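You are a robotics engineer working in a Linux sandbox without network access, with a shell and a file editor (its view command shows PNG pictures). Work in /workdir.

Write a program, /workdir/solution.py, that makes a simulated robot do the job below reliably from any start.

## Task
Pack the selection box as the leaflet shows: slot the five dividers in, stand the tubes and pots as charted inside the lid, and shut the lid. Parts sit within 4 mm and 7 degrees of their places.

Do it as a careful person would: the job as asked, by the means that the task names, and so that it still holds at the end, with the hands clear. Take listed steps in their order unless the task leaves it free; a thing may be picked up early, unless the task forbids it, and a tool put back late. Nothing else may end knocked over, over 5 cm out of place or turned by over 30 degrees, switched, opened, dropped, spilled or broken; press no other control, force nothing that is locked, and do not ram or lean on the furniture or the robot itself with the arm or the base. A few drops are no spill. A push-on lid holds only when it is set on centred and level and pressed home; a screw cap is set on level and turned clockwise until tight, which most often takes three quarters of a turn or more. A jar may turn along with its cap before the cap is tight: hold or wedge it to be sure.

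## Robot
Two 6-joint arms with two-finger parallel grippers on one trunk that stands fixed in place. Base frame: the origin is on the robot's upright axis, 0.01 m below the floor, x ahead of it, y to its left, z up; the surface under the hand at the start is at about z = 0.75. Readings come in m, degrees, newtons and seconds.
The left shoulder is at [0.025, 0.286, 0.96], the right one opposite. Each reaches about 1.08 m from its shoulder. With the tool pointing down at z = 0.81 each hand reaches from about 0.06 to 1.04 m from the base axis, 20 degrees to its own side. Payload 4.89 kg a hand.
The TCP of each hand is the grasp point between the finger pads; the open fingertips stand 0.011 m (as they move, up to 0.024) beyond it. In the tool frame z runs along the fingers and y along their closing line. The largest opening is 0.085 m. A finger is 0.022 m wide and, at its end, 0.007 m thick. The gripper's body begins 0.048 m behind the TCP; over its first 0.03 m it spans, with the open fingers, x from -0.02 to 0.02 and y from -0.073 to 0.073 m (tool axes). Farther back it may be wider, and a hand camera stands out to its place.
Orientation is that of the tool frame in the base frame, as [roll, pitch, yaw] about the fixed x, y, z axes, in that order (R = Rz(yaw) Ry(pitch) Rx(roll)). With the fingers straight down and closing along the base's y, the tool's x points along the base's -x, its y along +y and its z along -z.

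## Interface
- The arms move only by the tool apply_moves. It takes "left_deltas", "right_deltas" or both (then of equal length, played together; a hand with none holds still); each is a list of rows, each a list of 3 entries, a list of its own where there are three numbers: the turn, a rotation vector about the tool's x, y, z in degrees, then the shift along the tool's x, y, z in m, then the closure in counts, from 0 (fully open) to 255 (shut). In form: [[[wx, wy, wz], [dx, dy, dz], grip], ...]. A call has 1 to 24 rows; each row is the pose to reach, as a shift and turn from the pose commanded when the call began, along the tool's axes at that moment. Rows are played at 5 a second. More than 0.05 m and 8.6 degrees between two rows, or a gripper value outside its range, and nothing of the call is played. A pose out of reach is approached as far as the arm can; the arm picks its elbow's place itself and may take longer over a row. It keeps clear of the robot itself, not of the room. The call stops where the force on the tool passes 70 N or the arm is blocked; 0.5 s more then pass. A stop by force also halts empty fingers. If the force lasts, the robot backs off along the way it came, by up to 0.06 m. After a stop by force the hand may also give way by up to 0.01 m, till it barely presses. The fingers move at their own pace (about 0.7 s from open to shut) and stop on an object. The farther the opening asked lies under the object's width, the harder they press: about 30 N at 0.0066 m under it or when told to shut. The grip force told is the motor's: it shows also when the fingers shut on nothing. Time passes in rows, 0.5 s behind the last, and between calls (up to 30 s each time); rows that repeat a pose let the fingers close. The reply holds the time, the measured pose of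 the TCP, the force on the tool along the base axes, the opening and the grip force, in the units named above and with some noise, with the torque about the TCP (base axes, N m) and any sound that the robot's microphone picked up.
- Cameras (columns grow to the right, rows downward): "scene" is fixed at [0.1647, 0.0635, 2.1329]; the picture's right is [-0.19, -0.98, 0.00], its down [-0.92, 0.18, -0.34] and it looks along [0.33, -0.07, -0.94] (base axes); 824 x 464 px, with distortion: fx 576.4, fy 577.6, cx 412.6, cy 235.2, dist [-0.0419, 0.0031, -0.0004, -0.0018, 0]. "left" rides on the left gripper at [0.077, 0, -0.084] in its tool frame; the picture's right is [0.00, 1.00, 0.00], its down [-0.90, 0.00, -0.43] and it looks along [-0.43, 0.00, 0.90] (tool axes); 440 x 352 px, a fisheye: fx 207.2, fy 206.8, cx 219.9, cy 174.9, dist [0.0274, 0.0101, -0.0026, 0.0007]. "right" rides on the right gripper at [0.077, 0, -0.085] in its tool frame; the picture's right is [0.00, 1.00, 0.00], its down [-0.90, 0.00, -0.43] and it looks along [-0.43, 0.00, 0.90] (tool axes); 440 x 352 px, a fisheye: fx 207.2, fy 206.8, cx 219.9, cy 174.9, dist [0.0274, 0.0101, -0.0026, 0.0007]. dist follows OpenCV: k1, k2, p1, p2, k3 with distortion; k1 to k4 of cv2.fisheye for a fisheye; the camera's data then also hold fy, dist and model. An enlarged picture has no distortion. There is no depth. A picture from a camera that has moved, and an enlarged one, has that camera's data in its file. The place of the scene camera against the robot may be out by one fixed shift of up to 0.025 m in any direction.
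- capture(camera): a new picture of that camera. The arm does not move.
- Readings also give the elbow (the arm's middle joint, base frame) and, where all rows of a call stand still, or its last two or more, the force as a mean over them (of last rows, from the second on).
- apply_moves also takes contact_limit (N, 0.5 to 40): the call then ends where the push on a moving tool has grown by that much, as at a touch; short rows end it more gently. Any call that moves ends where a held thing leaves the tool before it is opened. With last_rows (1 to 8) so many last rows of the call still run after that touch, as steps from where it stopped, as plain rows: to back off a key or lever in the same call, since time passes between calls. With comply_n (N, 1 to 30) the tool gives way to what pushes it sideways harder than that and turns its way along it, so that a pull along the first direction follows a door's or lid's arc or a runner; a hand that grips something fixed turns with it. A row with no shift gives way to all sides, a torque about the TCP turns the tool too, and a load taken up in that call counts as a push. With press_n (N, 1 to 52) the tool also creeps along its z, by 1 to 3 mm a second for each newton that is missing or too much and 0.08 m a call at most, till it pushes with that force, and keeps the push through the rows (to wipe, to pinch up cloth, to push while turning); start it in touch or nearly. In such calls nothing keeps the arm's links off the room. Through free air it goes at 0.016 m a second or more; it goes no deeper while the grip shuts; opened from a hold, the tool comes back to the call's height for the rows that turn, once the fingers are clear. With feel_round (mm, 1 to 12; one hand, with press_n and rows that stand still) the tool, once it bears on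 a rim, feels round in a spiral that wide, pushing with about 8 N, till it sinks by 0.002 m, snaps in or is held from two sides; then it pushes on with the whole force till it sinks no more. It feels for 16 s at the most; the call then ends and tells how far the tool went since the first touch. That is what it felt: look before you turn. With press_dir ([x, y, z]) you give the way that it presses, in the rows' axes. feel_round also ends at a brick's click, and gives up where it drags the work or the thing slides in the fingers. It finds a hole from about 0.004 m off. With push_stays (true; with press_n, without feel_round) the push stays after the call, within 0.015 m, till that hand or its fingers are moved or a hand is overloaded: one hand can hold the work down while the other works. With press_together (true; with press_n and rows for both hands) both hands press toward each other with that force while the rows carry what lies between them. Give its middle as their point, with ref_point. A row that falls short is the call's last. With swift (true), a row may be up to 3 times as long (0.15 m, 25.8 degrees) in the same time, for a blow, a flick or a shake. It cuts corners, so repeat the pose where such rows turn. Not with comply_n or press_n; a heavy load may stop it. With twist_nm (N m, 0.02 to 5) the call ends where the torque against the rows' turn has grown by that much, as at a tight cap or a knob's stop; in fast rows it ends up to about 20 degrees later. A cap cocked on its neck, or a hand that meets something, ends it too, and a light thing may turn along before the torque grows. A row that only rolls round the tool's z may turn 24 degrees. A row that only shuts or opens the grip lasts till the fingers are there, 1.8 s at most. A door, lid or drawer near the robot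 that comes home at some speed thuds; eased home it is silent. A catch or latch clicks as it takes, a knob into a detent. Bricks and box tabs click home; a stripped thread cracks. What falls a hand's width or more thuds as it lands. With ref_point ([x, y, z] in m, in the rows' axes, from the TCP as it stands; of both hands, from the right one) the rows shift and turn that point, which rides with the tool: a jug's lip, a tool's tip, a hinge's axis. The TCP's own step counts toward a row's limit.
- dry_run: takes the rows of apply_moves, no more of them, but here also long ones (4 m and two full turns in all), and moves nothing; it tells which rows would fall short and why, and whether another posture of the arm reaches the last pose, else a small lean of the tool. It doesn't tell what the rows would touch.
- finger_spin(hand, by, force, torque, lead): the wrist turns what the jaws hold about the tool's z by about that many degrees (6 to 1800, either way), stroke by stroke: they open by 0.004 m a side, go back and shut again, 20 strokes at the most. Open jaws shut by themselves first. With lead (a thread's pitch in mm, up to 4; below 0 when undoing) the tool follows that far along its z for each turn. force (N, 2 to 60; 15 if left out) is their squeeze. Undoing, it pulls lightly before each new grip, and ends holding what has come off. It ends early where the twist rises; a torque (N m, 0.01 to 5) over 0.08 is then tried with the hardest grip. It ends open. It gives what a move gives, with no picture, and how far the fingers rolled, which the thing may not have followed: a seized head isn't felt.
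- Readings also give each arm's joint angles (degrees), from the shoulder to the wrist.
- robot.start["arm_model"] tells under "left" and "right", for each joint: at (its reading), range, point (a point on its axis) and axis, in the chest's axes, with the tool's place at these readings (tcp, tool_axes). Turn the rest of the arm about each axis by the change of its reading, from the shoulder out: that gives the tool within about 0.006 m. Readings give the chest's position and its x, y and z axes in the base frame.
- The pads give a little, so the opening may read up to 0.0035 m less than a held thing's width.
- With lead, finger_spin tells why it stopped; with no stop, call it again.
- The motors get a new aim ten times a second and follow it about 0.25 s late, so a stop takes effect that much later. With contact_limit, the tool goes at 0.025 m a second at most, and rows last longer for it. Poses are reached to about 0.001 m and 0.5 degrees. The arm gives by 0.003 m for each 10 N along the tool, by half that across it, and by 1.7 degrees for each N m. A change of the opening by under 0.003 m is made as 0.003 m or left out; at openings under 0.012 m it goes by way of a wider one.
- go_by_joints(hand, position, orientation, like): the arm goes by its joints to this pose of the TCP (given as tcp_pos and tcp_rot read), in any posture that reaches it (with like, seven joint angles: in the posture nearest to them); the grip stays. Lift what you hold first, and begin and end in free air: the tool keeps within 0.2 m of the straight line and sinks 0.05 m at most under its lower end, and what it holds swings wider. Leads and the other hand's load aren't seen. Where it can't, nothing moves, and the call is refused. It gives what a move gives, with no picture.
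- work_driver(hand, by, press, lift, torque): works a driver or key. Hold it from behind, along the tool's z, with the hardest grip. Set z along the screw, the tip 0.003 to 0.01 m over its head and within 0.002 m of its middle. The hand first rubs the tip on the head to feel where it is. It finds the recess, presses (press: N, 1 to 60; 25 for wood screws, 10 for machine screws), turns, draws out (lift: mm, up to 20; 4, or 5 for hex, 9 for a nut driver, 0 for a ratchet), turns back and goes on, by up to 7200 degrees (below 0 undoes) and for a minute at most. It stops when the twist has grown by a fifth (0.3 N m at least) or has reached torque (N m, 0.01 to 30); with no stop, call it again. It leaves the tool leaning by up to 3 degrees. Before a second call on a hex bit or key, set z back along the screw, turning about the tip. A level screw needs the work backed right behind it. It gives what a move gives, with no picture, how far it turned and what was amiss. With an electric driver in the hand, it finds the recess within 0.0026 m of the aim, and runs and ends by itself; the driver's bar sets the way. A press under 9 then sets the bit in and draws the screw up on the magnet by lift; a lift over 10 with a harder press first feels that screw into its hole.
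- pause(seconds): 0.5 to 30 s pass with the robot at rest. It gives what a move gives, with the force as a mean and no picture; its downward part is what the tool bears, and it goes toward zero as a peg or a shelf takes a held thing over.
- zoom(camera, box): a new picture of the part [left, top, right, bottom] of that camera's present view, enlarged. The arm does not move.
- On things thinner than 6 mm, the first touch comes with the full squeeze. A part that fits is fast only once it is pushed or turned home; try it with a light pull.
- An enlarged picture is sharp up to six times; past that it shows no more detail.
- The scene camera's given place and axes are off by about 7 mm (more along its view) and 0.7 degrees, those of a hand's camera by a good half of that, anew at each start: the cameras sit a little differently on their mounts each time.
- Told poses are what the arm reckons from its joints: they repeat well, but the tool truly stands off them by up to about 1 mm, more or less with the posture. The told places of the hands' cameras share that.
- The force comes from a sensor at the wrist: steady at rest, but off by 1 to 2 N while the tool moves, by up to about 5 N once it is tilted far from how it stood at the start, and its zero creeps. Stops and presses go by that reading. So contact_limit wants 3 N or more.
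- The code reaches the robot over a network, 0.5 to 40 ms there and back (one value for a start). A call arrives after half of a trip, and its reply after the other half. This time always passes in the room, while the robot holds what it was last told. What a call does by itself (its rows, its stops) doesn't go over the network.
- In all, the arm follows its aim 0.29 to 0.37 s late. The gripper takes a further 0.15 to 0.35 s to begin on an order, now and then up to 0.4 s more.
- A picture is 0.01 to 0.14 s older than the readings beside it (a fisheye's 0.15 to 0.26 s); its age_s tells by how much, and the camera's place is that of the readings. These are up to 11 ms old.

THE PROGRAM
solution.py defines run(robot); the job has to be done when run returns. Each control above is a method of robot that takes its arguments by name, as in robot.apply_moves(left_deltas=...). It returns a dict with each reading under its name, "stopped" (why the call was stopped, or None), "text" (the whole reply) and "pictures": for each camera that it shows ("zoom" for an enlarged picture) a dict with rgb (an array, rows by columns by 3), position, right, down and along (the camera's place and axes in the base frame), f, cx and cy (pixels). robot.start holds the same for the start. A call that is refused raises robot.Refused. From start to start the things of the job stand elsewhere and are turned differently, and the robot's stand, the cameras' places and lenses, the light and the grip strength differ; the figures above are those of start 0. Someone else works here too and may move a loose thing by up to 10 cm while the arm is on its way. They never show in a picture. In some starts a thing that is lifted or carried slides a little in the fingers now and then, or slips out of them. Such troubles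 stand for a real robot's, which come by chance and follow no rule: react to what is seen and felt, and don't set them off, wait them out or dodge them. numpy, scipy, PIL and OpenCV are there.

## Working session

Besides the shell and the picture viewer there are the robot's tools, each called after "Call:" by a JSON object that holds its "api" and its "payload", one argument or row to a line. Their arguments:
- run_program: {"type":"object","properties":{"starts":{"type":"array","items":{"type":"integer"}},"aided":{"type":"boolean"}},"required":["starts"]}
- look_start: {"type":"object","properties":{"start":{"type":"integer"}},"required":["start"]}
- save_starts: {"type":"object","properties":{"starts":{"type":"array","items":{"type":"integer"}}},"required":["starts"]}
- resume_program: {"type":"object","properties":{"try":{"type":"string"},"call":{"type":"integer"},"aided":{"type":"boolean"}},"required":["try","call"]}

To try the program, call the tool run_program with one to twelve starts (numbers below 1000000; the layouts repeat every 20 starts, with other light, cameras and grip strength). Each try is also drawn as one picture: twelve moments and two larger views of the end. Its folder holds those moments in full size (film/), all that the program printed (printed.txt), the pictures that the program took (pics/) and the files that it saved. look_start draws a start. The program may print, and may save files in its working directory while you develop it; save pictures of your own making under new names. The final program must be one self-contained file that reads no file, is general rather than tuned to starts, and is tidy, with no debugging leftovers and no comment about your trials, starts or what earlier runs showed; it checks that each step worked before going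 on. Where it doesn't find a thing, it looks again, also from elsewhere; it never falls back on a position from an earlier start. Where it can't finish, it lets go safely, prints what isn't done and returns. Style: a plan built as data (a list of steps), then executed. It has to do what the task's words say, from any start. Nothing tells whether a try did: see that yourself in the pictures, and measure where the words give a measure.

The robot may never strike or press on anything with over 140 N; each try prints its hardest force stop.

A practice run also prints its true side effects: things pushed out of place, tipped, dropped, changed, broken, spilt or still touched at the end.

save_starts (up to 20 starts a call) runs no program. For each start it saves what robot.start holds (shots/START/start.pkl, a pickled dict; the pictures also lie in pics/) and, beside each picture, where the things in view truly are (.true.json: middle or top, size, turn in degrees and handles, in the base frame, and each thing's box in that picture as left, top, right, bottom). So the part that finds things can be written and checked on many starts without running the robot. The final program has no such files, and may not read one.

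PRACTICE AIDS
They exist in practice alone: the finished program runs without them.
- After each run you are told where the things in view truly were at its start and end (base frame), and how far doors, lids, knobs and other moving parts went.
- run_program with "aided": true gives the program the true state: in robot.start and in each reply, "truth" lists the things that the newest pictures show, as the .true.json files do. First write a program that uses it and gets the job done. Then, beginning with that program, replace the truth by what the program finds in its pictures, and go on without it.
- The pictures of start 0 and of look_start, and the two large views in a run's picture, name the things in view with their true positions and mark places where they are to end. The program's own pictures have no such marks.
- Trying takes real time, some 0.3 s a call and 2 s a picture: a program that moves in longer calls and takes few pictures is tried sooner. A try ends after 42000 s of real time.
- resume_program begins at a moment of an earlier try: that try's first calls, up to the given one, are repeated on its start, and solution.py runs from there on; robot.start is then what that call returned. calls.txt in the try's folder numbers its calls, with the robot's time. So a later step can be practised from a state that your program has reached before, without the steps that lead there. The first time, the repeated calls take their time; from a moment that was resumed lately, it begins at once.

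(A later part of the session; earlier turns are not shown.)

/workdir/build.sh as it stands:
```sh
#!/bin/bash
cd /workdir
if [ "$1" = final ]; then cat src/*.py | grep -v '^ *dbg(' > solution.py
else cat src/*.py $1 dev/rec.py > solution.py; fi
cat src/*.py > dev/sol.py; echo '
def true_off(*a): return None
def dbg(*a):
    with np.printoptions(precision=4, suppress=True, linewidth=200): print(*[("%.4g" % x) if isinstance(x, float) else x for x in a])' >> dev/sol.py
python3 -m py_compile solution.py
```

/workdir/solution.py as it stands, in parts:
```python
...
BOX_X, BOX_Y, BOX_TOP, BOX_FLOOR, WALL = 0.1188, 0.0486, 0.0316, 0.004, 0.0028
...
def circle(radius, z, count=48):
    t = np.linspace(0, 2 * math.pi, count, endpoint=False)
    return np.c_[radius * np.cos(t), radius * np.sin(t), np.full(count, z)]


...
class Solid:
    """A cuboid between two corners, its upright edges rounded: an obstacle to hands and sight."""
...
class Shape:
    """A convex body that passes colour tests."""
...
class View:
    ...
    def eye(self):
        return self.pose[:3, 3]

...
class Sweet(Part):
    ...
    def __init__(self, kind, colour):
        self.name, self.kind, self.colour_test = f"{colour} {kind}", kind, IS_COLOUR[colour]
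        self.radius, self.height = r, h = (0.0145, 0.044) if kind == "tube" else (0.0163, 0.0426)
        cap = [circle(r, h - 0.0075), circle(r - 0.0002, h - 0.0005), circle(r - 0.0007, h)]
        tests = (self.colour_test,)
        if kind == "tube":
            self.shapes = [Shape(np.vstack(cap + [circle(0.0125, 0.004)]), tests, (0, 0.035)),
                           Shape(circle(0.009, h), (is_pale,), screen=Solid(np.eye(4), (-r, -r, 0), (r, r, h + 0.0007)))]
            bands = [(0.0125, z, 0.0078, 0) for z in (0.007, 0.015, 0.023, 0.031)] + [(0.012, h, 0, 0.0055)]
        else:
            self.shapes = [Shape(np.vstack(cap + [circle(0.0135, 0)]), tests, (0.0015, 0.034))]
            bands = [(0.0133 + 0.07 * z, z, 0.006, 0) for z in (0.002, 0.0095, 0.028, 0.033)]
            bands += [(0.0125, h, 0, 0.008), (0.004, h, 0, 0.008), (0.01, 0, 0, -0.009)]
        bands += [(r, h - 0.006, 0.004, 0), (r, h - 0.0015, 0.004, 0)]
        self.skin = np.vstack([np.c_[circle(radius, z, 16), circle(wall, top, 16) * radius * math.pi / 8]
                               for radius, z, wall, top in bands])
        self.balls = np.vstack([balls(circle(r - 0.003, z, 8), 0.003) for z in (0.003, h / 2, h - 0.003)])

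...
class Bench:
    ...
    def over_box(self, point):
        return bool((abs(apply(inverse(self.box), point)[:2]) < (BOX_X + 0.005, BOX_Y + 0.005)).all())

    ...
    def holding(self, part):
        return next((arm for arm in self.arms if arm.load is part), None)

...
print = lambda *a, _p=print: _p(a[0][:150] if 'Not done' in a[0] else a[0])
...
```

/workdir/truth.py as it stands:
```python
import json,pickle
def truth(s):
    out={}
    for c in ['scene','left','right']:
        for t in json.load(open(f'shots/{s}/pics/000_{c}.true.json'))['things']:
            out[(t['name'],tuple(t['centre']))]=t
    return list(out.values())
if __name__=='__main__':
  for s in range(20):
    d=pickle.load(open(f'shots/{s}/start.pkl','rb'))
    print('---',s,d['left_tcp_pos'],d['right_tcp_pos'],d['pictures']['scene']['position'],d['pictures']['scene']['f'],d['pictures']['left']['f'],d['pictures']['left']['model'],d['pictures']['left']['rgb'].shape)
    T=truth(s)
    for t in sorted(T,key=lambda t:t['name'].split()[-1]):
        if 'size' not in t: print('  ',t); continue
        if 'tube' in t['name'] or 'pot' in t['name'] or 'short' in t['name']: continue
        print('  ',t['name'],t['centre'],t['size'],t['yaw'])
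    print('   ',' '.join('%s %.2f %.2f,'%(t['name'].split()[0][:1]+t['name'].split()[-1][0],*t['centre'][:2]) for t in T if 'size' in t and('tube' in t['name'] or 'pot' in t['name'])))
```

Call:
{"api": "resume_program", "payload": {
  "try": "016_start7",
  "call": 249,
  "aided": true
}}

```text
start 7: the program ran to its end; ended at 599 s after 65 calls; force stops 0; side effects: none; picture: runs/024_start7/film.png
truly, at the start (base frame, m): selection box middle [0.741, 0.078, 0.754], turned -76.0 degrees; long divider middle [0.734, 0.396, 0.76], turned -48.0 degrees; short divider middle [0.625, 0.38, 0.76], turned 42.0 degrees; short divider middle [0.653, 0.349, 0.76], turned 42.0 degrees; short divider middle [0.68, 0.319, 0.76], turned 42.0 degrees; short divider middle [0.708, 0.289, 0.76], turned 42.0 degrees; green straw tube middle [0.739, -0.255, 0.76], turned -80.0 degrees; purple straw tube middle [0.968, 0.051, 0.76], turned -138.0 degrees; red straw tube middle [0.812, -0.184, 0.76], turned -161.0 degrees; orange straw tube middle [0.718, -0.102, 0.76], turned 133.0 degrees; yellow straw tube middle [0.916, -0.039, 0.76], turned 127.0 degrees; red sherbet pot middle [0.66, -0.097, 0.76], turned -88.0 degrees; orange sherbet pot middle [0.871, 0.057, 0.76], turned 27.0 degrees; yellow sherbet pot middle [1.016, -0.083, 0.76], turned -92.0 degrees; green sherbet pot middle [0.636, 0.072, 0.76], turned 79.0 degrees; purple sherbet pot middle [0.856, -0.133, 0.76], turned 79.0 degrees
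truly, at the end (base frame, m): selection box middle [0.742, 0.078, 0.754], turned -77.0 degrees; long divider middle [0.742, 0.078, 0.756], turned -77.0 degrees; short divider middle [0.758, 0.01, 0.756], turned 13.0 degrees; short divider middle [0.726, 0.146, 0.756], turned 13.0 degrees; short divider middle [0.736, 0.101, 0.756], turned 14.0 degrees; short divider middle [0.747, 0.055, 0.756], turned 14.0 degrees; green straw tube middle [0.739, -0.255, 0.76], turned -80.0 degrees; purple straw tube middle [0.968, 0.051, 0.76], turned -138.0 degrees; red straw tube middle [0.812, -0.184, 0.76], turned -161.0 degrees; orange straw tube middle [0.718, -0.102, 0.76], turned 133.0 degrees; yellow straw tube middle [0.916, -0.039, 0.76], turned 127.0 degrees; red sherbet pot middle [0.66, -0.097, 0.76], turned -88.0 degrees; yellow sherbet pot middle [1.016, -0.083, 0.76], turned -92.0 degrees; green sherbet pot middle [0.636, 0.072, 0.76], turned 79.0 degrees; purple sherbet pot middle [0.856, -0.133, 0.76], turned 79.0 degrees; teal t-shirt middle [0.542, 0.755, 0.741], its own corners (two of the hem, then the upper outer ends) [[0.338, 0.512, 0.74], [0.244, 0.865, 0.741], [0.595, 1.053, 0.741], [0.736, 0.522, 0.741]], the middle of its top edge [0.759, 0.813, 0.74], 100% lying open
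truly, parts that move: selection box lid turns from 0 (shut) to 112 (open) degrees: 112.6 at the start, 112.6 to 112.7 on the way, 112.7 at the end
The box is packed and shut.
```

```bash
cd /workdir && grep -n "capture" runs/020_start2/calls.txt | tail -3; grep -v "cand\|fit_box" runs/024_start7/log.txt | cut -c1-160 | head -60
```

```text
357:357 607.1 s capture
358:358 607.1 s capture
[3] PUSH short divider left [-0.0372 -0.0334  0.    ]
[8]    ! apply_moves stopped in row 15 (left hand): the force on the tool changed by as much as was asked; the  {}
[12] lid 112.8 0.9209 128
[15] patches short divider [[0.6108 0.3857]
 [0.6801 0.1888]]
[24] LOCATE short divider 1694 90.13 TRUE [0.2 0.6 0.1] tilt 90
[24] confirm 0.7958 382
[24] PLAN short divider left 2.129 tilt 39.81 w 0.028 -0.04504 34.13 0.042 [0. 0. 0.]
[27] refit short divider [-0.4544  0.2959] 0.9062 145 TRUE [ 0.1 -1.2 -0.6] tilt 90
[31]    ! apply_moves stopped in row 13 (left hand): the force on the tool changed by as much as was asked; the  {}
[33] gripped True 0.004231 0.028 18
[34] HANDOVER left [ 0.7    -0.17    0.8182] [0.0181 0.     0.0376]
[41] in_hand short divider [-0.8272 -0.8716  0.1322] 0.3234 0.6361 194 was [-0.9 -0.7  0.1] tilt 48 TRUE [-0.1  0.2 -0.1] tilt 48
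[53] in_hand short divider [ 0.26   -0.0945 -0.0887] 0.05801 0.8713 88 was [-0.6 -0.6  0.4] tilt 0 TRUE [-0.9 -0.5  0.4] tilt 0
[56] seat [ 0.0723  0.3019 -0.0888] 0.0025
[60] refit short divider [ 0.0062 -0.026 ] 0.7634 100 TRUE [-1.3  0.3 -0.2] tilt 0
[62] pressed 0.2863
[63] PLACED short divider [-1.3  0.3 -0.2] tilt 0 True
[65] cpu 19.87
```

```bash
cd /workdir && cat src/20_vision.py
```

```text
# ---------------------------------------------------------------- vision

def tint(hue, spread, least, most=1.0):
    """A test for colours near a hue whose saturation lies between two bounds."""
    def test(rgb):
        h, s, v = np.moveaxis(cv2.cvtColor(rgb.astype(np.float32), cv2.COLOR_RGB2HSV), -1, 0)
        return (abs(wrap(h - hue)) <= spread) & (s >= least) & (s <= most) & (v > 18)
    return test


def is_pale(rgb):
    return tint(0, 180, 0.0, 0.3)(rgb) & (rgb[..., 1] > 45)


is_plum = tint(323, 24, 0.2)
is_wood = tint(31, 13, 0.34, 0.8)
is_card = tint(43, 20, 0.085, 0.34)
is_mint = tint(135, 35, 0.08, 0.4)
IS_COLOUR = {"red": tint(0, 12, 0.36), "orange": tint(24, 12, 0.45), "yellow": tint(50, 12, 0.45),
             "green": tint(112, 22, 0.33), "purple": tint(274, 22, 0.3)}


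@dataclass
class Shape:
    """A convex body that passes colour tests."""
    corners: np.ndarray
    tests: tuple
    blank: tuple = (0.0, 0.0)       # between these heights it shows no clean edge
    screen: Solid = None            # nor behind this solid, which is given in the body's frame


class View:
    """A white-balanced picture with its camera's pose and the balls of the hand in front of it."""

    def __init__(self, picture, gains, mount=np.eye(4), screen=np.zeros((0, 4))):
        self.rgb = (picture["rgb"] * gains).astype(np.float32)
        self.smooth = cv2.GaussianBlur(self.rgb, (0, 0), 0.7)
        axes = np.c_[picture["right"], picture["down"], picture["along"]]
        self.pose = frame(Rotation.from_matrix(axes).as_matrix(), picture["position"]) @ mount
        self.screen = screen
        self.focal = np.array([picture["f"], picture.get("fy", picture["f"])])
        self.centre = np.array([picture["cx"], picture["cy"]])
        self.model, self.dist = picture.get("model"), picture.get("dist")

    @property
    def eye(self):
        return self.pose[:3, 3]

    def whiten(self, points):
        """Rebalances the colours so that the points are grey; returns the gains used."""
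        grey = self.colours(points)[0] + 1
        gains = np.median(grey.mean(1, keepdims=True) / grey, axis=0)
        self.rgb, self.smooth = self.rgb * gains, self.smooth * gains
        return gains

    def rays(self):
        """The unit ray through each pixel of an enlarged picture."""
        rows, columns = np.indices(self.rgb.shape[:2])
        flat = (np.stack([columns, rows], -1) - self.centre) / self.focal
        return unit(np.dstack([flat, np.ones(rows.shape)])) @ self.pose[:3, :3].T

    def pixels(self, local):
        """Where points given in the camera's frame fall in the picture."""
        if self.model == "fisheye":
            t = np.arctan2(norm(local[..., :2]), local[..., 2])
            bent = t * np.polyval([*self.dist[::-1], 1], t * t)
            return unit(local[..., :2]) * bent[..., None] * self.focal + self.centre
        flat = local[..., :2] / np.maximum(local[..., 2:], 1e-3)
        if self.model == "radial":
            flat = flat * (1 + self.dist[0] * np.minimum(norm(flat), 1.5) ** 2)[..., None]
        return flat * self.focal + self.centre

    def project(self, points):
        return self.pixels(apply(inverse(self.pose), points))

    def frames(self, points):
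        uv = self.project(points)
        return ((uv > 4) & (uv < np.array(self.rgb.shape[1::-1]) - 5)).all(-1)

    def sees(self, points, solids=()):
        points = np.asarray(points, float)
        seen = self.frames(points)
        for solid in solids:
            seen &= ~solid.hides(self.eye, points)
        rays, centres = points - self.eye, self.screen[:, :3] - self.eye
        along = np.clip(unit(rays) @ centres.T, 0, norm(rays)[:, None])
        off = norm(centres) ** 2 - 2 * along * (unit(rays) @ centres.T) + along ** 2
        return seen & (off > (self.screen[:, 3] + 0.0015) ** 2).all(1)

    def at(self, uv, image=None):
        uv = np.clip(uv, -1e4, 1e4).astype(np.float32)
        return cv2.remap(self.smooth if image is None else image, uv[..., 0], uv[..., 1],
                         cv2.INTER_LINEAR)

    def colours(self, points):
        """The colours at a grid of points (a plain list counts as one row)."""
        uv = self.project(points)
        return self.at(uv if uv.ndim == 3 else uv[None])

    def edges(self, uv, normals, tests, reach):
        """How far along each normal the colour last passes one of the tests, and where it does so."""
        steps = np.arange(-reach - 6.0, reach + 7)
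        line = uv[:, None] + steps[:, None] * normals[:, None]
        aside = (normals[:, ::-1] * [1, -1])[:, None]
        sharp, soft = (sum(self.at(line + k * aside, image) for k in (-1.5, 0, 1.5)) / 3
                       for image in (self.rgb, self.smooth))
        behind, ranks = np.array([[1, 1, 1, 0, 0, 0, 0, 0, 0]]) / 3, []
        for member in (test(soft).astype(np.float32) for test in tests):
            other = (1 - member) * (soft.max(-1) > 10)
            ends = np.minimum(cv2.filter2D(member, -1, behind), cv2.filter2D(other, -1, behind[:, ::-1]))
            beyond = np.clip(np.cumsum(member[:, ::-1], 1)[:, ::-1] - 2, 0, 2)
            ranks.append((ends > 0.9) + 0.1 * (cv2.filter2D(member, -1, np.array([[1.0, 0, -1]])) - beyond))
        rank = np.max([rank - 0.15 * k for k, rank in enumerate(ranks)], 0) - 0.1 * abs(steps) / reach
        rows, best = np.arange(len(uv)), rank[:, 6:-6].argmax(1) + 6
        change = norm(np.diff(sharp, axis=1) * [0.55, 0.75, 0.35])
        near = best[:, None] + np.arange(-2, 2)
        peak = near[rows, change[rows[:, None], near].argmax(1)]
        a, b, c = (np.log(change[rows, peak + k] + 2) for k in (-1, 0, 1))
        fine = np.clip(0.5 * (a - c) / np.minimum(a - 2 * b + c, -1e-3), -1, 1)
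        return steps[peak] + 0.5 + fine, rank[rows, best] > 0.5

    def outline(self, pose, shape, solids):
        """Visible points of a shape's outline (in its own frame), their pixels and normals."""
        local = apply(inverse(self.pose) @ pose, shape.corners)
        flat = local[:, :2] / np.maximum(local[:, 2:], 1e-3)
        hull = cv2.convexHull((flat * 1000).astype(np.float32), returnPoints=False)[:, 0]
        ring = shape.corners[np.r_[hull, hull[0]]]
        lengths = norm(np.diff(flat[np.r_[hull, hull[0]]], axis=0))
        run = np.r_[0, np.cumsum(np.maximum(lengths, np.minimum(8 * lengths, lengths.mean() / 2)))]
        marks = (np.arange(160) + 0.5) * run[-1] / 160
        points, ahead = (np.array([np.interp(marks + d, run, axis) for axis in ring.T]).T
                         for d in (0, 1e-5))
        seen = self.sees(apply(pose, points), solids)
        seen &= (points[:, 2] <= shape.blank[0]) | (points[:, 2] >= shape.blank[1])
        if shape.screen:
            seen &= ~shape.screen.hides(apply(inverse(pose), self.eye), points)
        uv = self.project(apply(pose, points))
        normals = unit(self.project(apply(pose, ahead)) - uv)[:, ::-1] * [1, -1]
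        return points[seen], uv[seen], normals[seen]


def white_gains(rgb):
    """Gains that turn the grey bench and walls neutral."""
    pixels = cv2.blur(rgb, (5, 5)).astype(np.float32)
    gains = np.ones(3)
    for most in (0.2, 0.1):
        grey = pixels[tint(0, 180, 0, most)(pixels * gains) & (pixels[..., 1] > 75)]
        if len(grey):
            gains = np.median(grey.mean(1, keepdims=True) / grey, axis=0)
    return gains


@dataclass
class Fit:
    pose: np.ndarray
    share: float        # the part of the visible outline on which the picture has an edge
    count: int          # the number of such points
    remount: np.ndarray


def fit_outline(views, shapes, pose, freedom, reach, solids=(), about=None, mount_freedom=(0,) * 6):
    """Moves a model, and the camera's mount if that is free, till its outline meets the edges.

    freedom is the expected error along and round the axes of the frame 'about', or else the model's
    own (0 where fixed), and reach is how far off the edges are sought.
    """
    about = pose if about is None else about
    model = np.linalg.solve(about, pose)
    spread = np.r_[freedom, mount_freedom].astype(float)
    free = np.flatnonzero(spread)
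    cameras = {view: view.pose for view in views}

    def unpack(x):
        full = np.zeros(12)
        full[free] = x * spread[free]
        return about @ nudge(full[:6]) @ model, nudge(full[6:])

    def misses(x):
        placed, mounted = unpack(x)
        return np.concatenate([
            ((view.pixels(apply(inverse(cameras[view] @ mounted) @ placed, points)) - uv) * normals).sum(1)
            for view, points, uv, normals in found])

    x = np.zeros(len(free))
    for part_of_reach in (1, 0.5, 0.15, 0):
        placed, mounted = unpack(x)
        found, sought = [], 0
        for view, shape in itertools.product(views, shapes):
            view.pose = cameras[view] @ mounted
            points, uv, normals = view.outline(placed, shape, solids)
            if len(points):
                scale = view.focal[0] / distance(view.pose, placed)
                offsets, ok = view.edges(uv, normals, shape.tests, int(part_of_reach * reach * scale) + 3)
                found.append((view, points[ok], (uv + offsets[:, None] * normals)[ok], normals[ok]))
                sought += len(points)
        if sum(len(entry[1]) for entry in found) < 12:
            return Fit(pose, 0.0, 0, np.eye(4))
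        soft = 0.6 + 0.2 * part_of_reach * reach * scale

        def costs(x):
            miss = misses(x) / soft
            return np.r_[0.5 * np.sign(miss) * np.sqrt(np.log1p(miss ** 2)), x]
        x = least_squares(costs, x, max_nfev=25).x
    good = int((abs(misses(x)) < max(1.2, 0.0005 * scale)).sum())
    placed, mounted = unpack(x)
    return Fit(placed, good / sought, good, mounted)


class Silhouette:
    """Where a view matches a part's colour, but for the known solids that may look alike."""

    def __init__(self, view, match, table, solids, alike):
        self.view, rays = view, view.rays()
        self.range = np.min([solid.entry(view.eye, rays) for solid in solids], 0)
        known = np.isfinite(np.min([solid.entry(view.eye, rays) for solid in alike], 0))
        self.scale = view.focal[0] / (view.eye[2] - table)
        hand = np.zeros(known.shape, np.uint8)
        for *centre, radius in view.screen[apply(inverse(view.pose), view.screen[:, :3])[:, 2] > 0.03]:
            size = 1.3 * radius * view.focal[0] / norm(centre - view.eye)
            cv2.circle(hand, view.project(centre).astype(int).tolist(), int(size), 1, -1)
        match = match.astype(np.uint8)
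        solidly = cv2.morphologyEx(match, cv2.MORPH_CLOSE, np.ones((7, 7)))
        too_big = cv2.dilate(cv2.erode(solidly, self.disc(0.05)), self.disc(0.07))
        self.mask = match * (1 - too_big) * (1 - cv2.dilate(known.astype(np.uint8), self.disc(0.002)))
        self.votes = (self.mask - (1.0 - match) * (1 - hand)).astype(np.float32)

    def disc(self, width):
        return cv2.getStructuringElement(cv2.MORPH_ELLIPSE, (int(width * self.scale) | 1,) * 2)

    def patches(self, height, least):
        """The middles, taken to be at that height, of the patches larger than 'least'."""
        merged = cv2.morphologyEx(cv2.medianBlur(self.mask, 3), cv2.MORPH_CLOSE, self.disc(0.014))
        _, _, sizes, middles = cv2.connectedComponentsWithStats(merged)
        columns, rows = middles[1:][sizes[1:, cv2.CC_STAT_AREA] > least * self.scale ** 2].astype(int).T
        rays = self.view.rays()[rows, columns]
        return self.view.eye + rays * (height - self.view.eye[2]) / rays[:, 2:]

    def support(self, poses, skin, blur):
        """For each pose of a skin, the area that it shows on the colour less that off it."""
        turned = np.swapaxes(poses[:, :3, :3], 1, 2)
        points = skin[:, :3] @ turned + poses[:, None, :3, 3]
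        facing = np.maximum((skin[:, 3:] @ turned * unit(self.view.eye - points)).sum(-1), 0)
        uv = self.view.project(points)
        shown = norm(points - self.view.eye) < self.view.at(uv, np.minimum(self.range, 9)) + 0.006
        votes = self.view.at(uv, cv2.GaussianBlur(self.votes, (0, 0), blur * self.scale))
        return (facing * shown * votes).sum(1)


def match_silhouettes(silhouettes, skin, guesses, floor):
    """Breeds guessed poses of a skin till one fills the silhouettes; returns it with its support.

    A skin's rows are points of the coloured surface with their normals, as long as their areas.
    """
    chance, middle = np.random.default_rng(0), skin[:, :3].mean(0)
    poses = guesses[:, None]
    for size, families in zip(np.geomspace(0.006, 0.0004, 24), np.geomspace(60, 3, 24).astype(int)):
        flat = poses.reshape(-1, 4, 4)
        sunk = np.maximum(floor - (skin[:, :3] @ flat[:, 2, :3].T + flat[:, 2, 3]).min(0), 0)
        support = sum(one.support(flat, skin, size / 3 + 0.0004) for one in silhouettes) - 0.1 * sunk
        support = support.reshape(poses.shape[:2])
        order = np.argsort(-support.max(1))[:families]
        best = poses[order, support[order].argmax(1)]
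        steps = chance.normal(size=(families, 24, 6)) * size * (chance.random((families, 24, 6)) < 0.5)
        steps[:, 0] = 0
        levers = np.hypot(*(np.roll(np.ptp(skin[:, :3], axis=0), k) for k in (1, 2))) / 2
        changes = np.tile(np.eye(4), (families, 24, 1, 1))
        turns = Rotation.from_rotvec((steps[..., 3:] / levers).reshape(-1, 3)).as_matrix()
        changes[..., :3, :3], changes[..., :3, 3] = turns.reshape(families, 24, 3, 3), steps[..., :3]
        poses = best[:, None] @ shift(*middle) @ changes @ shift(*-middle)
    return best[0], float(support.max()) / len(silhouettes)


def bench_grid(z, step, xs=WORK_X, ys=WORK_Y):
    x, y = np.meshgrid(np.arange(*xs, step), np.arange(*ys, step))
    return np.stack([x, y, np.full_like(x, z)], -1)


def spot(views, pattern, table, yaws):
    """The pose on the bench at which a pattern of colour patches matches best, and its score.

    A pattern lists (colour test, height, patches), each patch as (x0, x1, y0, y1, weight).
    """
    step, size = 0.004, 60
    maps = []
    for test, height, _ in pattern:
        grid = bench_grid(table + height, step)
        colours = [view.colours(grid) for view in views]
        hits = [test(c) for c in colours]
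        looks = sum((hit | (c.max(-1) > 60)).astype(np.float32) for hit, c in zip(hits, colours))
        maps.append(sum(hit.astype(np.float32) for hit in hits) / np.maximum(looks, 1))
    around = bench_grid(0, 1, (-size, size + 1), (-size, size + 1)) * step
    best = (-np.inf, None)
    for yaw in yaws:
        x, y, _ = np.moveaxis(apply(turn("z", -yaw), around), -1, 0)
        score = 0
        for image, (_, _, patches) in zip(maps, pattern):
            masks = [((x >= x0) & (x <= x1) & (y >= y0) & (y <= y1), w) for x0, x1, y0, y1, w in patches]
            kernel = sum(w * mask / mask.sum() for mask, w in masks)
            score = score + cv2.filter2D(image, -1, kernel, borderType=cv2.BORDER_CONSTANT)
        if score.max() > best[0]:
            x, y, _ = grid[np.unravel_index(score.argmax(), score.shape)]
            best = (float(score.max()), shift(x, y, table) @ turn("z", yaw))
    return best[1], best[0]


def island(half_x, half_y, border):
    """Patches that score 1 for a rectangle of a colour with none of it around."""
    ratio = half_x * half_y / ((half_x + border) * (half_y + border) - half_x * half_y)
    return [(-half_x, half_x, -half_y, half_y, 1 + ratio),
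            (-half_x - border, half_x + border, -half_y - border, half_y + border, -1 - ratio)]


BOX_PATTERN = [(is_plum, 0.02, island(BOX_X, BOX_Y, 0.03)),
               (is_mint, 0.118, [(-0.11, 0.11, 0.086, 0.103, 0.3), (-0.11, 0.11, -0.103, -0.086, -0.3)])]
HOLDER_PATTERN = [(is_wood, HOLDER_TOP, island(HOLDER_HALF, HOLDER_HALF, 0.025))]
LEAFLET_PATTERN = [
    (is_mint, 0.064, [(0.026, 0.044, y - 0.036, y + 0.036, 0.2) for y in (0.051, -0.051, -0.153)]
     + [(x, x + 0.012, -0.19, 0.09, -0.3) for x in (-0.016, 0.074)]),
    (is_plum, 0.152, [(0.075, 0.093, y - 0.036, y + 0.036, 0.15) for y in (0.155, 0.051, -0.051, -0.153)]
     + [(0.03, 0.045, -0.19, 0.19, -0.4)])]
# A wall seen at a glancing angle mirrors the bench, so its foot is screened off as if by an eave.
BOX_SHAPE = Shape(lattice((-BOX_X, BOX_X), (-BOX_Y, BOX_Y), (0, BOX_TOP)), (is_plum,),
                  screen=Solid(np.eye(4), (-0.124, -0.054, 0.026), (0.124, 0.054, 0.027)))
LID_SHAPE = Shape(lattice((-BOX_X, BOX_X), (-2 * BOX_Y, 0), (0, LID_DEPTH)), (is_mint,))
HOLDER_SHAPE = Shape(lattice(*[(-HOLDER_HALF, HOLDER_HALF)] * 2, (0, HOLDER_TOP - 0.0008)), (is_wood,))
```

```bash
cd /workdir && cat src/60_survey.py
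```

```text
# ---------------------------------------------------------------- finding things

class Survey(Bench):
    """Finds the things and keeps track of them."""

    def __init__(self, robot):
        super().__init__(robot)
        self.chart, self.landmarks = {}, None
        self.overviews = [View(p, white_gains(p["rgb"])) for p in robot.start["pictures"].values()]

    def overview(self, arm, x, y):
        self.go(arm, shift(x, y, self.table + 0.36) @ pointing(0))
        return arm.picture()

    def search(self, name, pattern, yaws, least):
        """The rough pose of a fixture: from the last overviews, or else from new ones."""
        stands = [(arm, x, y * arm.side) for x, y in ((0.55, 0.1), (0.7, 0.3)) for arm in self.arms]
        while True:
            if self.overviews:
                pose, score = spot(self.overviews, pattern, self.table, yaws)
                dbg('search', name, pose[:2, 3], yaw_of(pose), score)
                if score > least:
                    return pose
            if not stands:
                raise Trouble(f"the {name} is not to be seen")
            self.overviews = [self.overview(*stands.pop(0))]

    def fit_box(self, views, reach, height_error=0.0, mount_freedom=(0,) * 6, contents=()):
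        freedom = (reach / 2, reach / 2, height_error, 0, 0, 200 * reach)
        fit = fit_outline(views, [BOX_SHAPE, *contents], self.box, freedom, reach,
                          self.screens("box", *self.dividers), mount_freedom=mount_freedom)
        dbg('fit_box', apply(inverse(self.box), fit.pose[:3, 3]) * 1e3, wrap(yaw_of(fit.pose) - yaw_of(self.box)), fit.share, fit.count)
        return fit

    def measure_lid(self, view):
        """Updates how far the lid stands open, if the view shows it: a touch may have swung it."""
        fit = fit_outline([view], [LID_SHAPE], self.lid(self.lid_angle), (0, 0, 0, 5, 0, 0), 0.025)
        swing = inverse(self.box) @ fit.pose
        dbg('lid', math.degrees(math.atan2(swing[1, 2], swing[2, 2])), fit.share, fit.count)
        if fit.share > 0.4 and fit.count > 20:
            self.lid_angle = math.degrees(math.atan2(swing[1, 2], swing[2, 2]))

    def whiten(self, arm, view):
        """Balances the hand's camera on the grey bench around the box."""
        around = apply(self.box, lattice(np.linspace(-0.16, 0.16, 33), np.linspace(-0.09, 0.09, 19), [0]))
        shade = Solid(self.box, (-0.135, -0.065, -0.01), (0.135, 0.09, BOX_TOP))
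        around = around[view.sees(around, [self.lid_solid(self.lid_angle), shade])]
        if len(around) > 20:
            arm.gains = arm.gains * view.whiten(around)

    def box_points(self):
        return apply(self.box, lattice(np.linspace(-BOX_X, BOX_X, 5), (-BOX_Y, 0, BOX_Y - 0.006), [BOX_TOP]))

    def find_leaflet(self):
        yaws = range(-44, 45, 2)
        rough = self.search("leaflet", LEAFLET_PATTERN, yaws[::2], 0.45)
        points = apply(rough @ turn("y", LEAFLET_LEAN), lattice([0], np.linspace(-0.27, 0.27, 7), (-0.03, 0.1, 0.22)))
        _, view = self.look_at(points, (0.42, 0.5, 0.58), slant=30)
        pose, score = spot([view], LEAFLET_PATTERN, self.table, yaws)
        dbg('leaflet', pose[:2, 3], yaw_of(pose), score)
        if score < 0.45:
            self.overviews = []
            raise Trouble("the leaflet is not where it seemed to be")
        self.leaflet = pose

    def find_box(self):
        """Finds the box near its last place, or else wherever it is."""
        if self.box is None or not self.look_for_box(self.box):
            if not self.look_for_box(self.search("box", BOX_PATTERN, range(0, 360, 4), 0.35)):
                raise Trouble("the box is not where it seemed to be")

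    def look_for_box(self, guess):
        """Measures the box's place if it is within some centimetres of the guess; returns whether it is."""
        last, fits = self.box, []
        self.set_box(guess)
        arm, view = self.look_at(surround(self.box_points(), 0.015), (0.33, 0.4), self.screens("box", *self.parts))
        self.whiten(arm, view)
        for along in (0, -0.04, 0.04):
            self.set_box(guess @ shift(along))
            self.set_box(self.fit_box([view], 0.03, 0.015 * (last is None)).pose)
            fits.append(self.fit_box([view], 0.008, 0.015 * (last is None)))
        fit = max(fits, key=lambda one: one.share * one.count)
        if fit.share < 0.7:
            self.set_box(last)
            self.overviews = []
            return False
        self.set_box(fit.pose)
        self.table = self.box[2, 3]
        self.measure_lid(view)
        return True

    def track_box(self, view):
        """Brings the box's place up to date from a close view, with a wider look if it has moved."""
        grid = [Shape(apply(one.place, one.shapes[0].corners), (is_pale,), (0, BOX_TOP))
                for one in self.dividers if all(other.packed for other in self.dividers)]
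        for looked in (False, True):
            fit = self.fit_box([view], 0.005, contents=grid)
            if fit.share > (0.42 if grid else 0.7) and distance(fit.pose, self.box) < 0.004:
                self.set_box(fit.pose)
                return
            if not looked:
                dbg('BOX MOVED?')
                self.find_box()

    def calibrate(self, arm):
        """Finds how a hand's camera truly sits, from unlike views of the box."""
        views, used = [], []
        options = [(pose, seen.mean() - slant / 400) for pose, slant, seen
                   in self.viewpoints(arm, self.box_points(), (0.28, 0.36), self.screens("box"))]
        for _ in range(5):
            pose, _ = max(options, key=lambda option: 150 * option[1] + min(
                [angle(option[0], p) + 60 * norm(option[0][:3, 2] - p[:3, 2]) for p in used], default=0))
            used.append(pose)
        headings = arm.posture(used + [arm.aim])[1]
        order = np.argsort(headings[:-1])
        for k in order if headings[-1] < headings[:-1].mean() else order[::-1]:
            self.go(arm, used[k])
            views.append(arm.picture(surround(apply(self.box, BOX_SHAPE.corners), 0.025)))
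            self.whiten(arm, views[-1])
        fit = self.fit_box(views, 0.016, 0.01, (0.004,) * 3 + (0.5,) * 3)
        dbg('mount', fit.remount[:3, 3] * 1e3, Rotation.from_matrix(fit.remount[:3, :3]).as_rotvec(degrees=True), 'box', fit.pose[:3, 3], yaw_of(fit.pose))
        if fit.share < 0.6:
            self.find_box()
            raise Trouble("the views of the box do not agree")
        arm.mount, self.table = arm.mount @ fit.remount, fit.pose[2, 3]
        self.set_box(fit.pose)
        for view in views:
            self.scan(view)

    def read_chart(self):
        """Reads which sweet goes where: rings are tubes and discs are pots."""
        cells = list(itertools.product((1, -1), range(-2, 3)))
        marks = np.array([(0.045 * column, -0.0535 - 0.0208 * row, LID_DEPTH - WALL) for row, column in cells])
        lid = self.lid(self.lid_angle)
        rim = [Solid(lid, (-BOX_X, y, 0), (BOX_X, y + WALL, LID_DEPTH)) for y in (-2 * BOX_Y, -WALL)]
        rim.append(Solid(lid, (-BOX_X, -2 * BOX_Y, LID_DEPTH), (BOX_X, 0, LID_DEPTH + 0.01)))
        rim += [Solid(lid, (x, -2 * BOX_Y, 0), (x + WALL, 0, LID_DEPTH)) for x in (-BOX_X, BOX_X - WALL)]
        _, view = self.look_at(apply(lid, surround(marks, 0.01)), (0.28, 0.36), screens=rim, slant=50)
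        for cell, mark in zip(cells, marks):
            ring, middle = (view.colours(apply(lid, mark + circle(r, 0))) for r in (0.01, 0.002))
            colour = max(IS_COLOUR, key=lambda name: IS_COLOUR[name](ring).mean())
            self.chart[cell] = ("pot" if IS_COLOUR[colour](middle).mean() > 0.5 else "tube", colour)
            dbg('chart', cell, self.chart[cell], IS_COLOUR[colour](ring).mean(), IS_COLOUR[colour](middle).mean())
        if set(self.chart.values()) != set(self.sweets):
            raise Trouble("the chart could not be read")

    def find_holder(self):
        rough = self.search("divider holder", HOLDER_PATTERN, range(0, 90, 5), 0.3)
        points = apply(rough, lattice(*[np.linspace(-0.1, 0.1, 5)] * 2, [0.035]))
        _, view = self.look_at(points, (0.3, 0.38))
        self.holder = spot([view], HOLDER_PATTERN, self.table, range(0, 90, 3))[0]
        fit = fit_outline([view], [HOLDER_SHAPE], self.holder, (0.01, 0.01, 0, 0, 0, 5), 0.015, self.screens())
        dbg('fit_holder', fit.share, fit.count)
        if fit.share < 0.5:
            self.holder, self.overviews = None, []
            raise Trouble("the divider holder is not where it seemed to be")

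        def filled(yaw):
            self.holder = fit.pose @ turn("z", yaw)
            top = lattice(np.linspace(-0.04, 0.04, 30), [0], [DIVIDER_HEIGHT])
            return sum(is_pale(view.colours(apply(seat, top))).mean() for seat in self.seats())
        dbg('filled', [round(filled(y), 2) for y in range(0, 360, 90)])
        self.holder = fit.pose @ turn("z", max(range(0, 360, 90), key=filled))
        for divider, seat in zip(self.dividers, self.seats()):
            divider.pose = seat
        self.scan(view)

    def scan(self, view):
        """Updates the loose sweets from a view; returns those that it shows standing."""
        fits, screens = {}, self.screens(*self.parts)
        for kind, colour, point in cap_candidates(view, self.table + 0.0435):
            sweet = self.sweets[kind, colour]
            if sweet.packed or sweet.fallen or self.holding(sweet) or not view.sees([point], screens)[0]:
                continue
            fit = fit_outline([view], sweet.shapes, shift(*point[:2], self.ground(point)),
                              (0.004, 0.004, 0, 0, 0, 0), 0.005, screens)
            dbg('  cand', sweet.name, fit.pose[:3, 3], fit.share, fit.count)
            if fit.share > 0.45 and fit.count > (fits[sweet].count if sweet in fits else 45):
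                fits[sweet] = fit
        for sweet, fit in fits.items():
            sweet.pose = fit.pose @ turn("z", 0 if sweet.pose is None else yaw_of(sweet.pose))
        return list(fits)

    def refit(self, view, part, reach=0.003):
        """Corrects a part's place on the level from a view; returns whether it showed there."""
        about = shift(*(part.pose @ part.middle)[:3, 3]) @ turn("z", yaw_of(part.pose))
        freedom = np.array([reach, reach, 0, 0, 0, 1.5])
        if slope(part.pose[:3, 2]) < 5:     # a cap shows no turn, and a divider's edge hardly its ends
            freedom[0 if isinstance(part, Divider) else 5] = 0
        fit = fit_outline([view], part.shapes, part.pose, freedom, reach, self.screens(part), about)
        dbg('refit', part.name, (fit.pose - part.pose)[:2, 3] * 1e3, fit.share, fit.count, 'TRUE', true_off(part, fit.pose))
        shown = fit.share > 0.33 and fit.count > 25
        if shown:
            part.pose = fit.pose
        return shown

    def silhouette(self, view, part):
        match = part.colour_test(view.smooth)
        if isinstance(part, Divider):       # in the box and on the holder nothing else is pale
            for backdrop in (Solid(self.box, (0.004 - BOX_X, 0.004 - BOX_Y, 0.004), (BOX_X - 0.004, BOX_Y - 0.004, 0.028)),
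                             Solid(self.holder, (-0.076, -0.076, 0.003), (0.076, 0.076, 0.005))):
                match |= is_pale(view.smooth) & np.isfinite(backdrop.entry(view.eye, view.rays()))
        unlike = [other for other in self.parts if other.colour_test is not part.colour_test]
        unlike += ["table", "box"] + ["holder"] * (part.colour_test is not IS_COLOUR["orange"])
        return Silhouette(view, match, self.table, self.solids(part), self.solids(part, *unlike))

    def locate(self, part, near):
        """Works out how a part lies near a point from three views, if it is there."""
        size = np.ptp(part.skin[:, :3], axis=0).max()
        points, views = surround(surround([near], size / 3), 0.015 + size / 4), []
        for slant in (0, 40, 40):
            views.append(self.look_at(points, (0.2 + size / 3, 0.34), slant=slant, unlike=views)[1])
            self.scan(views[-1])
        part.pose = self.pose_in(views, part, near)

    def pose_in(self, views, part, near):
        """The pose near a point in which the views show the part, or None."""
        silhouettes = [self.silhouette(view, part) for view in views]
        grid = lattice(*[np.arange(-0.08, 0.08, 0.004) + x for x in near[:2]], self.table + np.arange(0, 0.07, 0.004))
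        votes = sum(one.view.at(one.view.project(grid.reshape(-1, 18, 3)), cv2.blur(np.float32(one.mask), (15, 15)))
                    for one in silhouettes).ravel().astype(float) ** 4 + 1e-9
        chance = np.random.default_rng(0)
        guesses = np.array([shift(*middle) @ turn("z", chance.uniform(0, 360))
                            @ turn("y", chance.choice((0, 0, chance.uniform(-70, 70))))
                            @ turn("x", chance.choice((0, 90, 90, 180, chance.uniform(0, 180))))
                            for middle in chance.choice(grid, 2500, p=votes / votes.sum())]) @ inverse(part.middle)
        pose, support = match_silhouettes(silhouettes, part.skin, guesses, self.table + BOX_FLOOR * self.over_box(near))
        dbg('LOCATE', part.name, support * 1e6, slope(pose[:3, 2]), 'TRUE', true_off(part, pose))
        if isinstance(part, Sweet):         # turned about its axis so that its x points up
            pose = pose @ turn("z", math.degrees(math.atan2(pose[2, 1], pose[2, 0])))
            if self.over_box(near):         # half hidden, but with nothing to mistake for it
                return pose if support > 6e-5 else None
        return part.confirm(views, pose, self.screens(part)) if support > 2e-4 else None

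    def find(self, parts, near, spread):
        """Looks over the bench, outward from a point, till each of the parts has been seen."""
        places = bench_grid(self.table + 0.03, 0.03, (0.33, 1.15), (-0.6, 0.65)).reshape(-1, 3)
        fixtures = self.screens("box", *self.parts)
        places = places[np.min([solid.gap(places) for solid in fixtures], 0) > 0.01]
        odds, tried = np.exp(-norm((places - near)[:, :2]) / spread), []
        close = norm(places[:, None] - places) < 0.16
        for look in range(14):
            if all(part.pose is not None for part in parts):
                return
            group = close[(close @ odds).argmax()]
            _, view = self.look_at(places[group], (0.33, 0.42), fixtures, weights=odds[group], over=0.2)
            self.scan(view)
            shown = view.sees(surround(places, 0.015), fixtures).reshape(len(places), -1)
            odds[shown.all(1)] *= 0.01
            odds[group] *= 0.5
            for part in parts:
                if part.pose is None and (part.last_seen is not None or look > 5):
                    patches = self.silhouette(view, part).patches(self.table + 0.02, 1.5e-4)
                    dbg('patches', part.name, patches[:, :2])
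                    for patch in sorted(patches, key=lambda point: norm(point - near))[:2]:
                        if part.pose is None and all(norm(patch - other) > 0.03 for other in tried):
                            tried.append(patch)
                            self.locate(part, patch)
        missing = [part.name for part in parts if part.pose is None]
        if missing:
            raise Trouble("not to be seen: " + ", ".join(missing))

    def find_sweets(self):
        self.find(list(self.sweets.values()), self.box[:3, 3] + (0, -0.15, 0), 0.15)
        self.landmarks = np.array([part.pose[:2, 3] for part in self.parts] + list(self.box_points()[:, :2]))
```

```bash
cd /workdir && ./build.sh final && awk 'length>120{print FILENAME": "FNR": "length}' solution.py; grep -n "dbg\|true_off\|truth\|open(\|pickle" solution.py; python3 -m pyflakes solution.py 2>&1 | head; python3 - <<'E'
import re
s=open('/workdir/solution.py').read()
names=set(re.findall(r'def (\w+)',s))|set(re.findall(r'\b([A-Z][A-Z_]{2,})\b',s))
print([n for n in names if len(re.findall(r'\b'+n+r'\b',s))<2])
E
awk 'length>120{print}' solution.py; wc solution.py
```

```text
solution.py: 812: 121
solution.py: 1279: 123
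solution.py: 1515: 125
solution.py: 1799: 136
python3.13: No module named pyflakes
['CC_STAT_AREA', 'MORPH_ELLIPSE', 'INTER_LINEAR', 'TCP', 'BORDER_CONSTANT']
                           Shape(circle(0.009, h), (is_pale,), screen=Solid(np.eye(4), (-r, -r, 0), (r, r, h + 0.0007)))]
            for backdrop in (Solid(self.box, (0.004 - BOX_X, 0.004 - BOX_Y, 0.004), (BOX_X - 0.004, BOX_Y - 0.004, 0.028)),
        """Takes the part so that it can go straight in, else to the other hand, else to a bare spot; None if no hand can."""
            divider = min(loose, key=lambda one: (not self.holding(one), not self.over_box((one.pose @ one.middle)[:3, 3]), one.fallen))
 1937 11815 99475 solution.py
```

```bash
cd /workdir && python3 - <<'E'
import sys
sys.path.insert(0,'dev'); from ed import *
sub(P,'''            self.shapes = [Shape(np.vstack(cap + [circle(0.0125, 0.004)]), tests, (0, 0.035)),
                           Shape(circle(0.009, h), (is_pale,), screen=Solid(np.eye(4), (-r, -r, 0), (r, r, h + 0.0007)))]
''','''            body = Solid(np.eye(4), (-r, -r, 0), (r, r, h + 0.0007))
            self.shapes = [Shape(np.vstack(cap + [circle(0.0125, 0.004)]), tests, (0, 0.035)),
                           Shape(circle(0.009, h), (is_pale,), screen=body)]
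''')
sub(S,'''            for backdrop in (Solid(self.box, (0.004 - BOX_X, 0.004 - BOX_Y, 0.004), (BOX_X - 0.004, BOX_Y - 0.004, 0.028)),
                             Solid(self.holder, (-0.076, -0.076, 0.003), (0.076, 0.076, 0.005))):
''','''            inside = Solid(self.box, (0.004 - BOX_X, 0.004 - BOX_Y, 0.004), (BOX_X - 0.004, BOX_Y - 0.004, 0.028))
            for backdrop in (inside, Solid(self.holder, (-0.076, -0.076, 0.003), (0.076, 0.076, 0.005))):
''')
sub(K,'''        """Takes the part so that it can go straight in, else to the other hand, else to a bare spot; None if no hand can."""
''','''        """A pick by which the part can go straight in, else to the other hand, else to a bare spot; or None."""
''')
sub(K,'''            divider = min(loose, key=lambda one: (not self.holding(one), not self.over_box((one.pose @ one.middle)[:3, 3]), one.fallen))
''','''            divider = min(loose, key=lambda one: (not self.holding(one),
                                                  not self.over_box((one.pose @ one.middle)[:3, 3]), one.fallen))
''')
E
./build.sh final && awk 'length>120' solution.py; python3 dev/t6.py 2>&1 | tail -22 | cut -c1-200; cp solution.py dev/final_a.py
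```

```text
0 l0:1+2 l0:1+2 l0:1+2 l0:1+2 l0:1+2 r0:1+1 r0:1+4 r8:1+4 r8:1+4 r8:1+4 r0:1+1 r8:1+3 l0:1+3 l0:1+3 r0:1+3 19s
1 l0:1+2 l0:1+2 l0:1+2 l0:1+2 l7:1+1 r0:1+1 r8:1+4 r8:1+4 r8:1+4 r8:2+5 r8:1+1 l0:1+3 r16:1+3 ? r0:1+1 9s
2 l0:1+2 l0:1+2 l0:1+2 l0:1+2 l0:1+2 r0:1+1 r0:1+4 r8:1+4 r8:1+4 r8:1+4 r0:1+1 ? r0:1+1 r0:1+3 r0:1+3 13s
3 l0:1+2 l7:1+1 l7:1+1 l0:1+2 r22:9+2 r0:1+1 l8:1+4 r8:1+4 r0:1+4 r8:1+4 r0:1+1 r0:1+3 r0:1+3 r0:1+3 r0:1+3 18s
4 l0:1+2 l7:1+1 l7:1+1 l0:1+2 l0:1+2 l0:1+1 r8:1+4 r8:1+4 r8:1+4 r8:1+4 r0:1+1 r0:1+3 l0:1+3 r0:1+3 l0:1+3 18s
5 l0:1+2 l0:1+2 l0:1+2 l0:1+2 l0:1+2 r0:1+1 l8:2+4 r0:1+4 l0:1+4 r0:1+4 r8:1+1 r0:1+3 r0:1+3 l24:3+4 r0:1+3 21s
6 l0:1+2 l7:1+1 l7:1+1 l7:1+1 l7:1+1 l0:1+1 r8:1+4 l8:1+4 r8:1+4 r8:1+4 r0:1+1 r0:1+3 r0:1+3 r0:1+3 l0:1+3 20s
7 l0:1+2 l0:1+2 l0:1+2 l0:1+2 l0:1+2 r0:1+2 l24:2+4 r0:1+4 r0:1+4 r24:2+4 r0:1+1 l0:6+3NUDGE r24:3+4 l0:1+3 r0:1+3 24s
8 l0:1+2 l7:1+1 l7:1+1 l7:1+1 l7:1+1 r0:1+1 r24:2+4 r8:1+4 r8:1+4 r8:1+4 l0:1+1 r0:1+3 r0:1+3 r0:1+3 l8:1+2 14s
9 l0:1+2 l0:1+2 l0:1+2 l0:1+2 l0:1+2 r0:1+1 r8:1+4 l8:1+4 r8:1+4 r8:1+4 r8:1+1 r0:1+3 r0:1+3 r0:1+3 r0:1+3 19s
10 l0:1+2 l7:1+1 l7:1+1 l7:1+1 l7:1+1 r0:1+1 r8:1+4 r8:1+4 r8:1+4 l8:1+4 r0:1+1 r8:1+2 r0:1+3 r16:3+3 l0:1+3 26s
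11 l0:1+2 l0:1+2 l0:1+2 l0:1+2 l7:1+1 r24:2+2 l0:2+4 r24:2+4 l8:1+4 r24:2+4 ? r0:1+1 r24:5+4 l0:1+3 r0:1+3 12s
12 l0:1+2 l0:1+2 l0:1+2 l0:1+2 l0:1+2 l0:1+1 r24:2+4 l24:2+4 r8:1+4 r8:1+4 l0:1+1 r0:1+3 r0:1+3 r0:1+3 r0:1+3 17s
13 r7:1+2 l0:1RELAY r22:2+2 r0:1+2 r7:1+1 r0:1+1 r8:1+4 r8:1+4 r8:1+4 r8:1+4 r0:1+1 r16:3+3 r8:1+2 r0:1+3 r0:1+3 23s
14 l0:1+2 l7:1+1 l0:1+2 l22:2+2 l22:5+2NUDGE l0:1+1 r8:1+4 r8:1+4 r8:1+4 r8:1+4 r0:1+1 r0:1+3 r0:1+3 r0:1+3 r0:1+3 15s
15 l0:1+2 l0:1+2 l0:1+2 l0:1+2 l7:1+1 r0:1+1 r8:1+4 r8:1+4 r8:1+4 r8:1+4 r0:1+1 r0:1+3 r0:1+3 r0:1+3 r24:3+4 19s
16 l0:1+2 l7:1+1 l7:1+1 l7:1+1 l7:1+1 r0:1+1 r8:1+4 r8:1+4 l8:1+4 r8:1+4 r0:1+1 r8:1+2 r0:1+3 r0:1+3 r0:1+3 20s
17 l0:1+2 l0:1+2 l0:1+2 l0:1+2 l0:1+1 r0:1+1 r8:1+4 r0:1+4 r8:1+4 r0:1+4 r0:1+1 ? r0:1+1 r0:1+3 l8:1+2 17s
18 l0:1+2 l0:1+2 l0:1+2 l0:1+2 l0:1+2 l0:1+1 ? l8:1+2 l39:13RELAY l8:1+4 l0:1+1 l0:1+1 l0:1+3 l0:1+3 r0:1+3 15s
19 l0:1+2 l0:1+2 l0:1+2 l0:1+2 l0:1+2 r0:1+1 ? l0:1+1 r8:1+4 ? r0:1+1 r0:1+1 r0:1+3 r0:1+3 r0:1+1 13s
```

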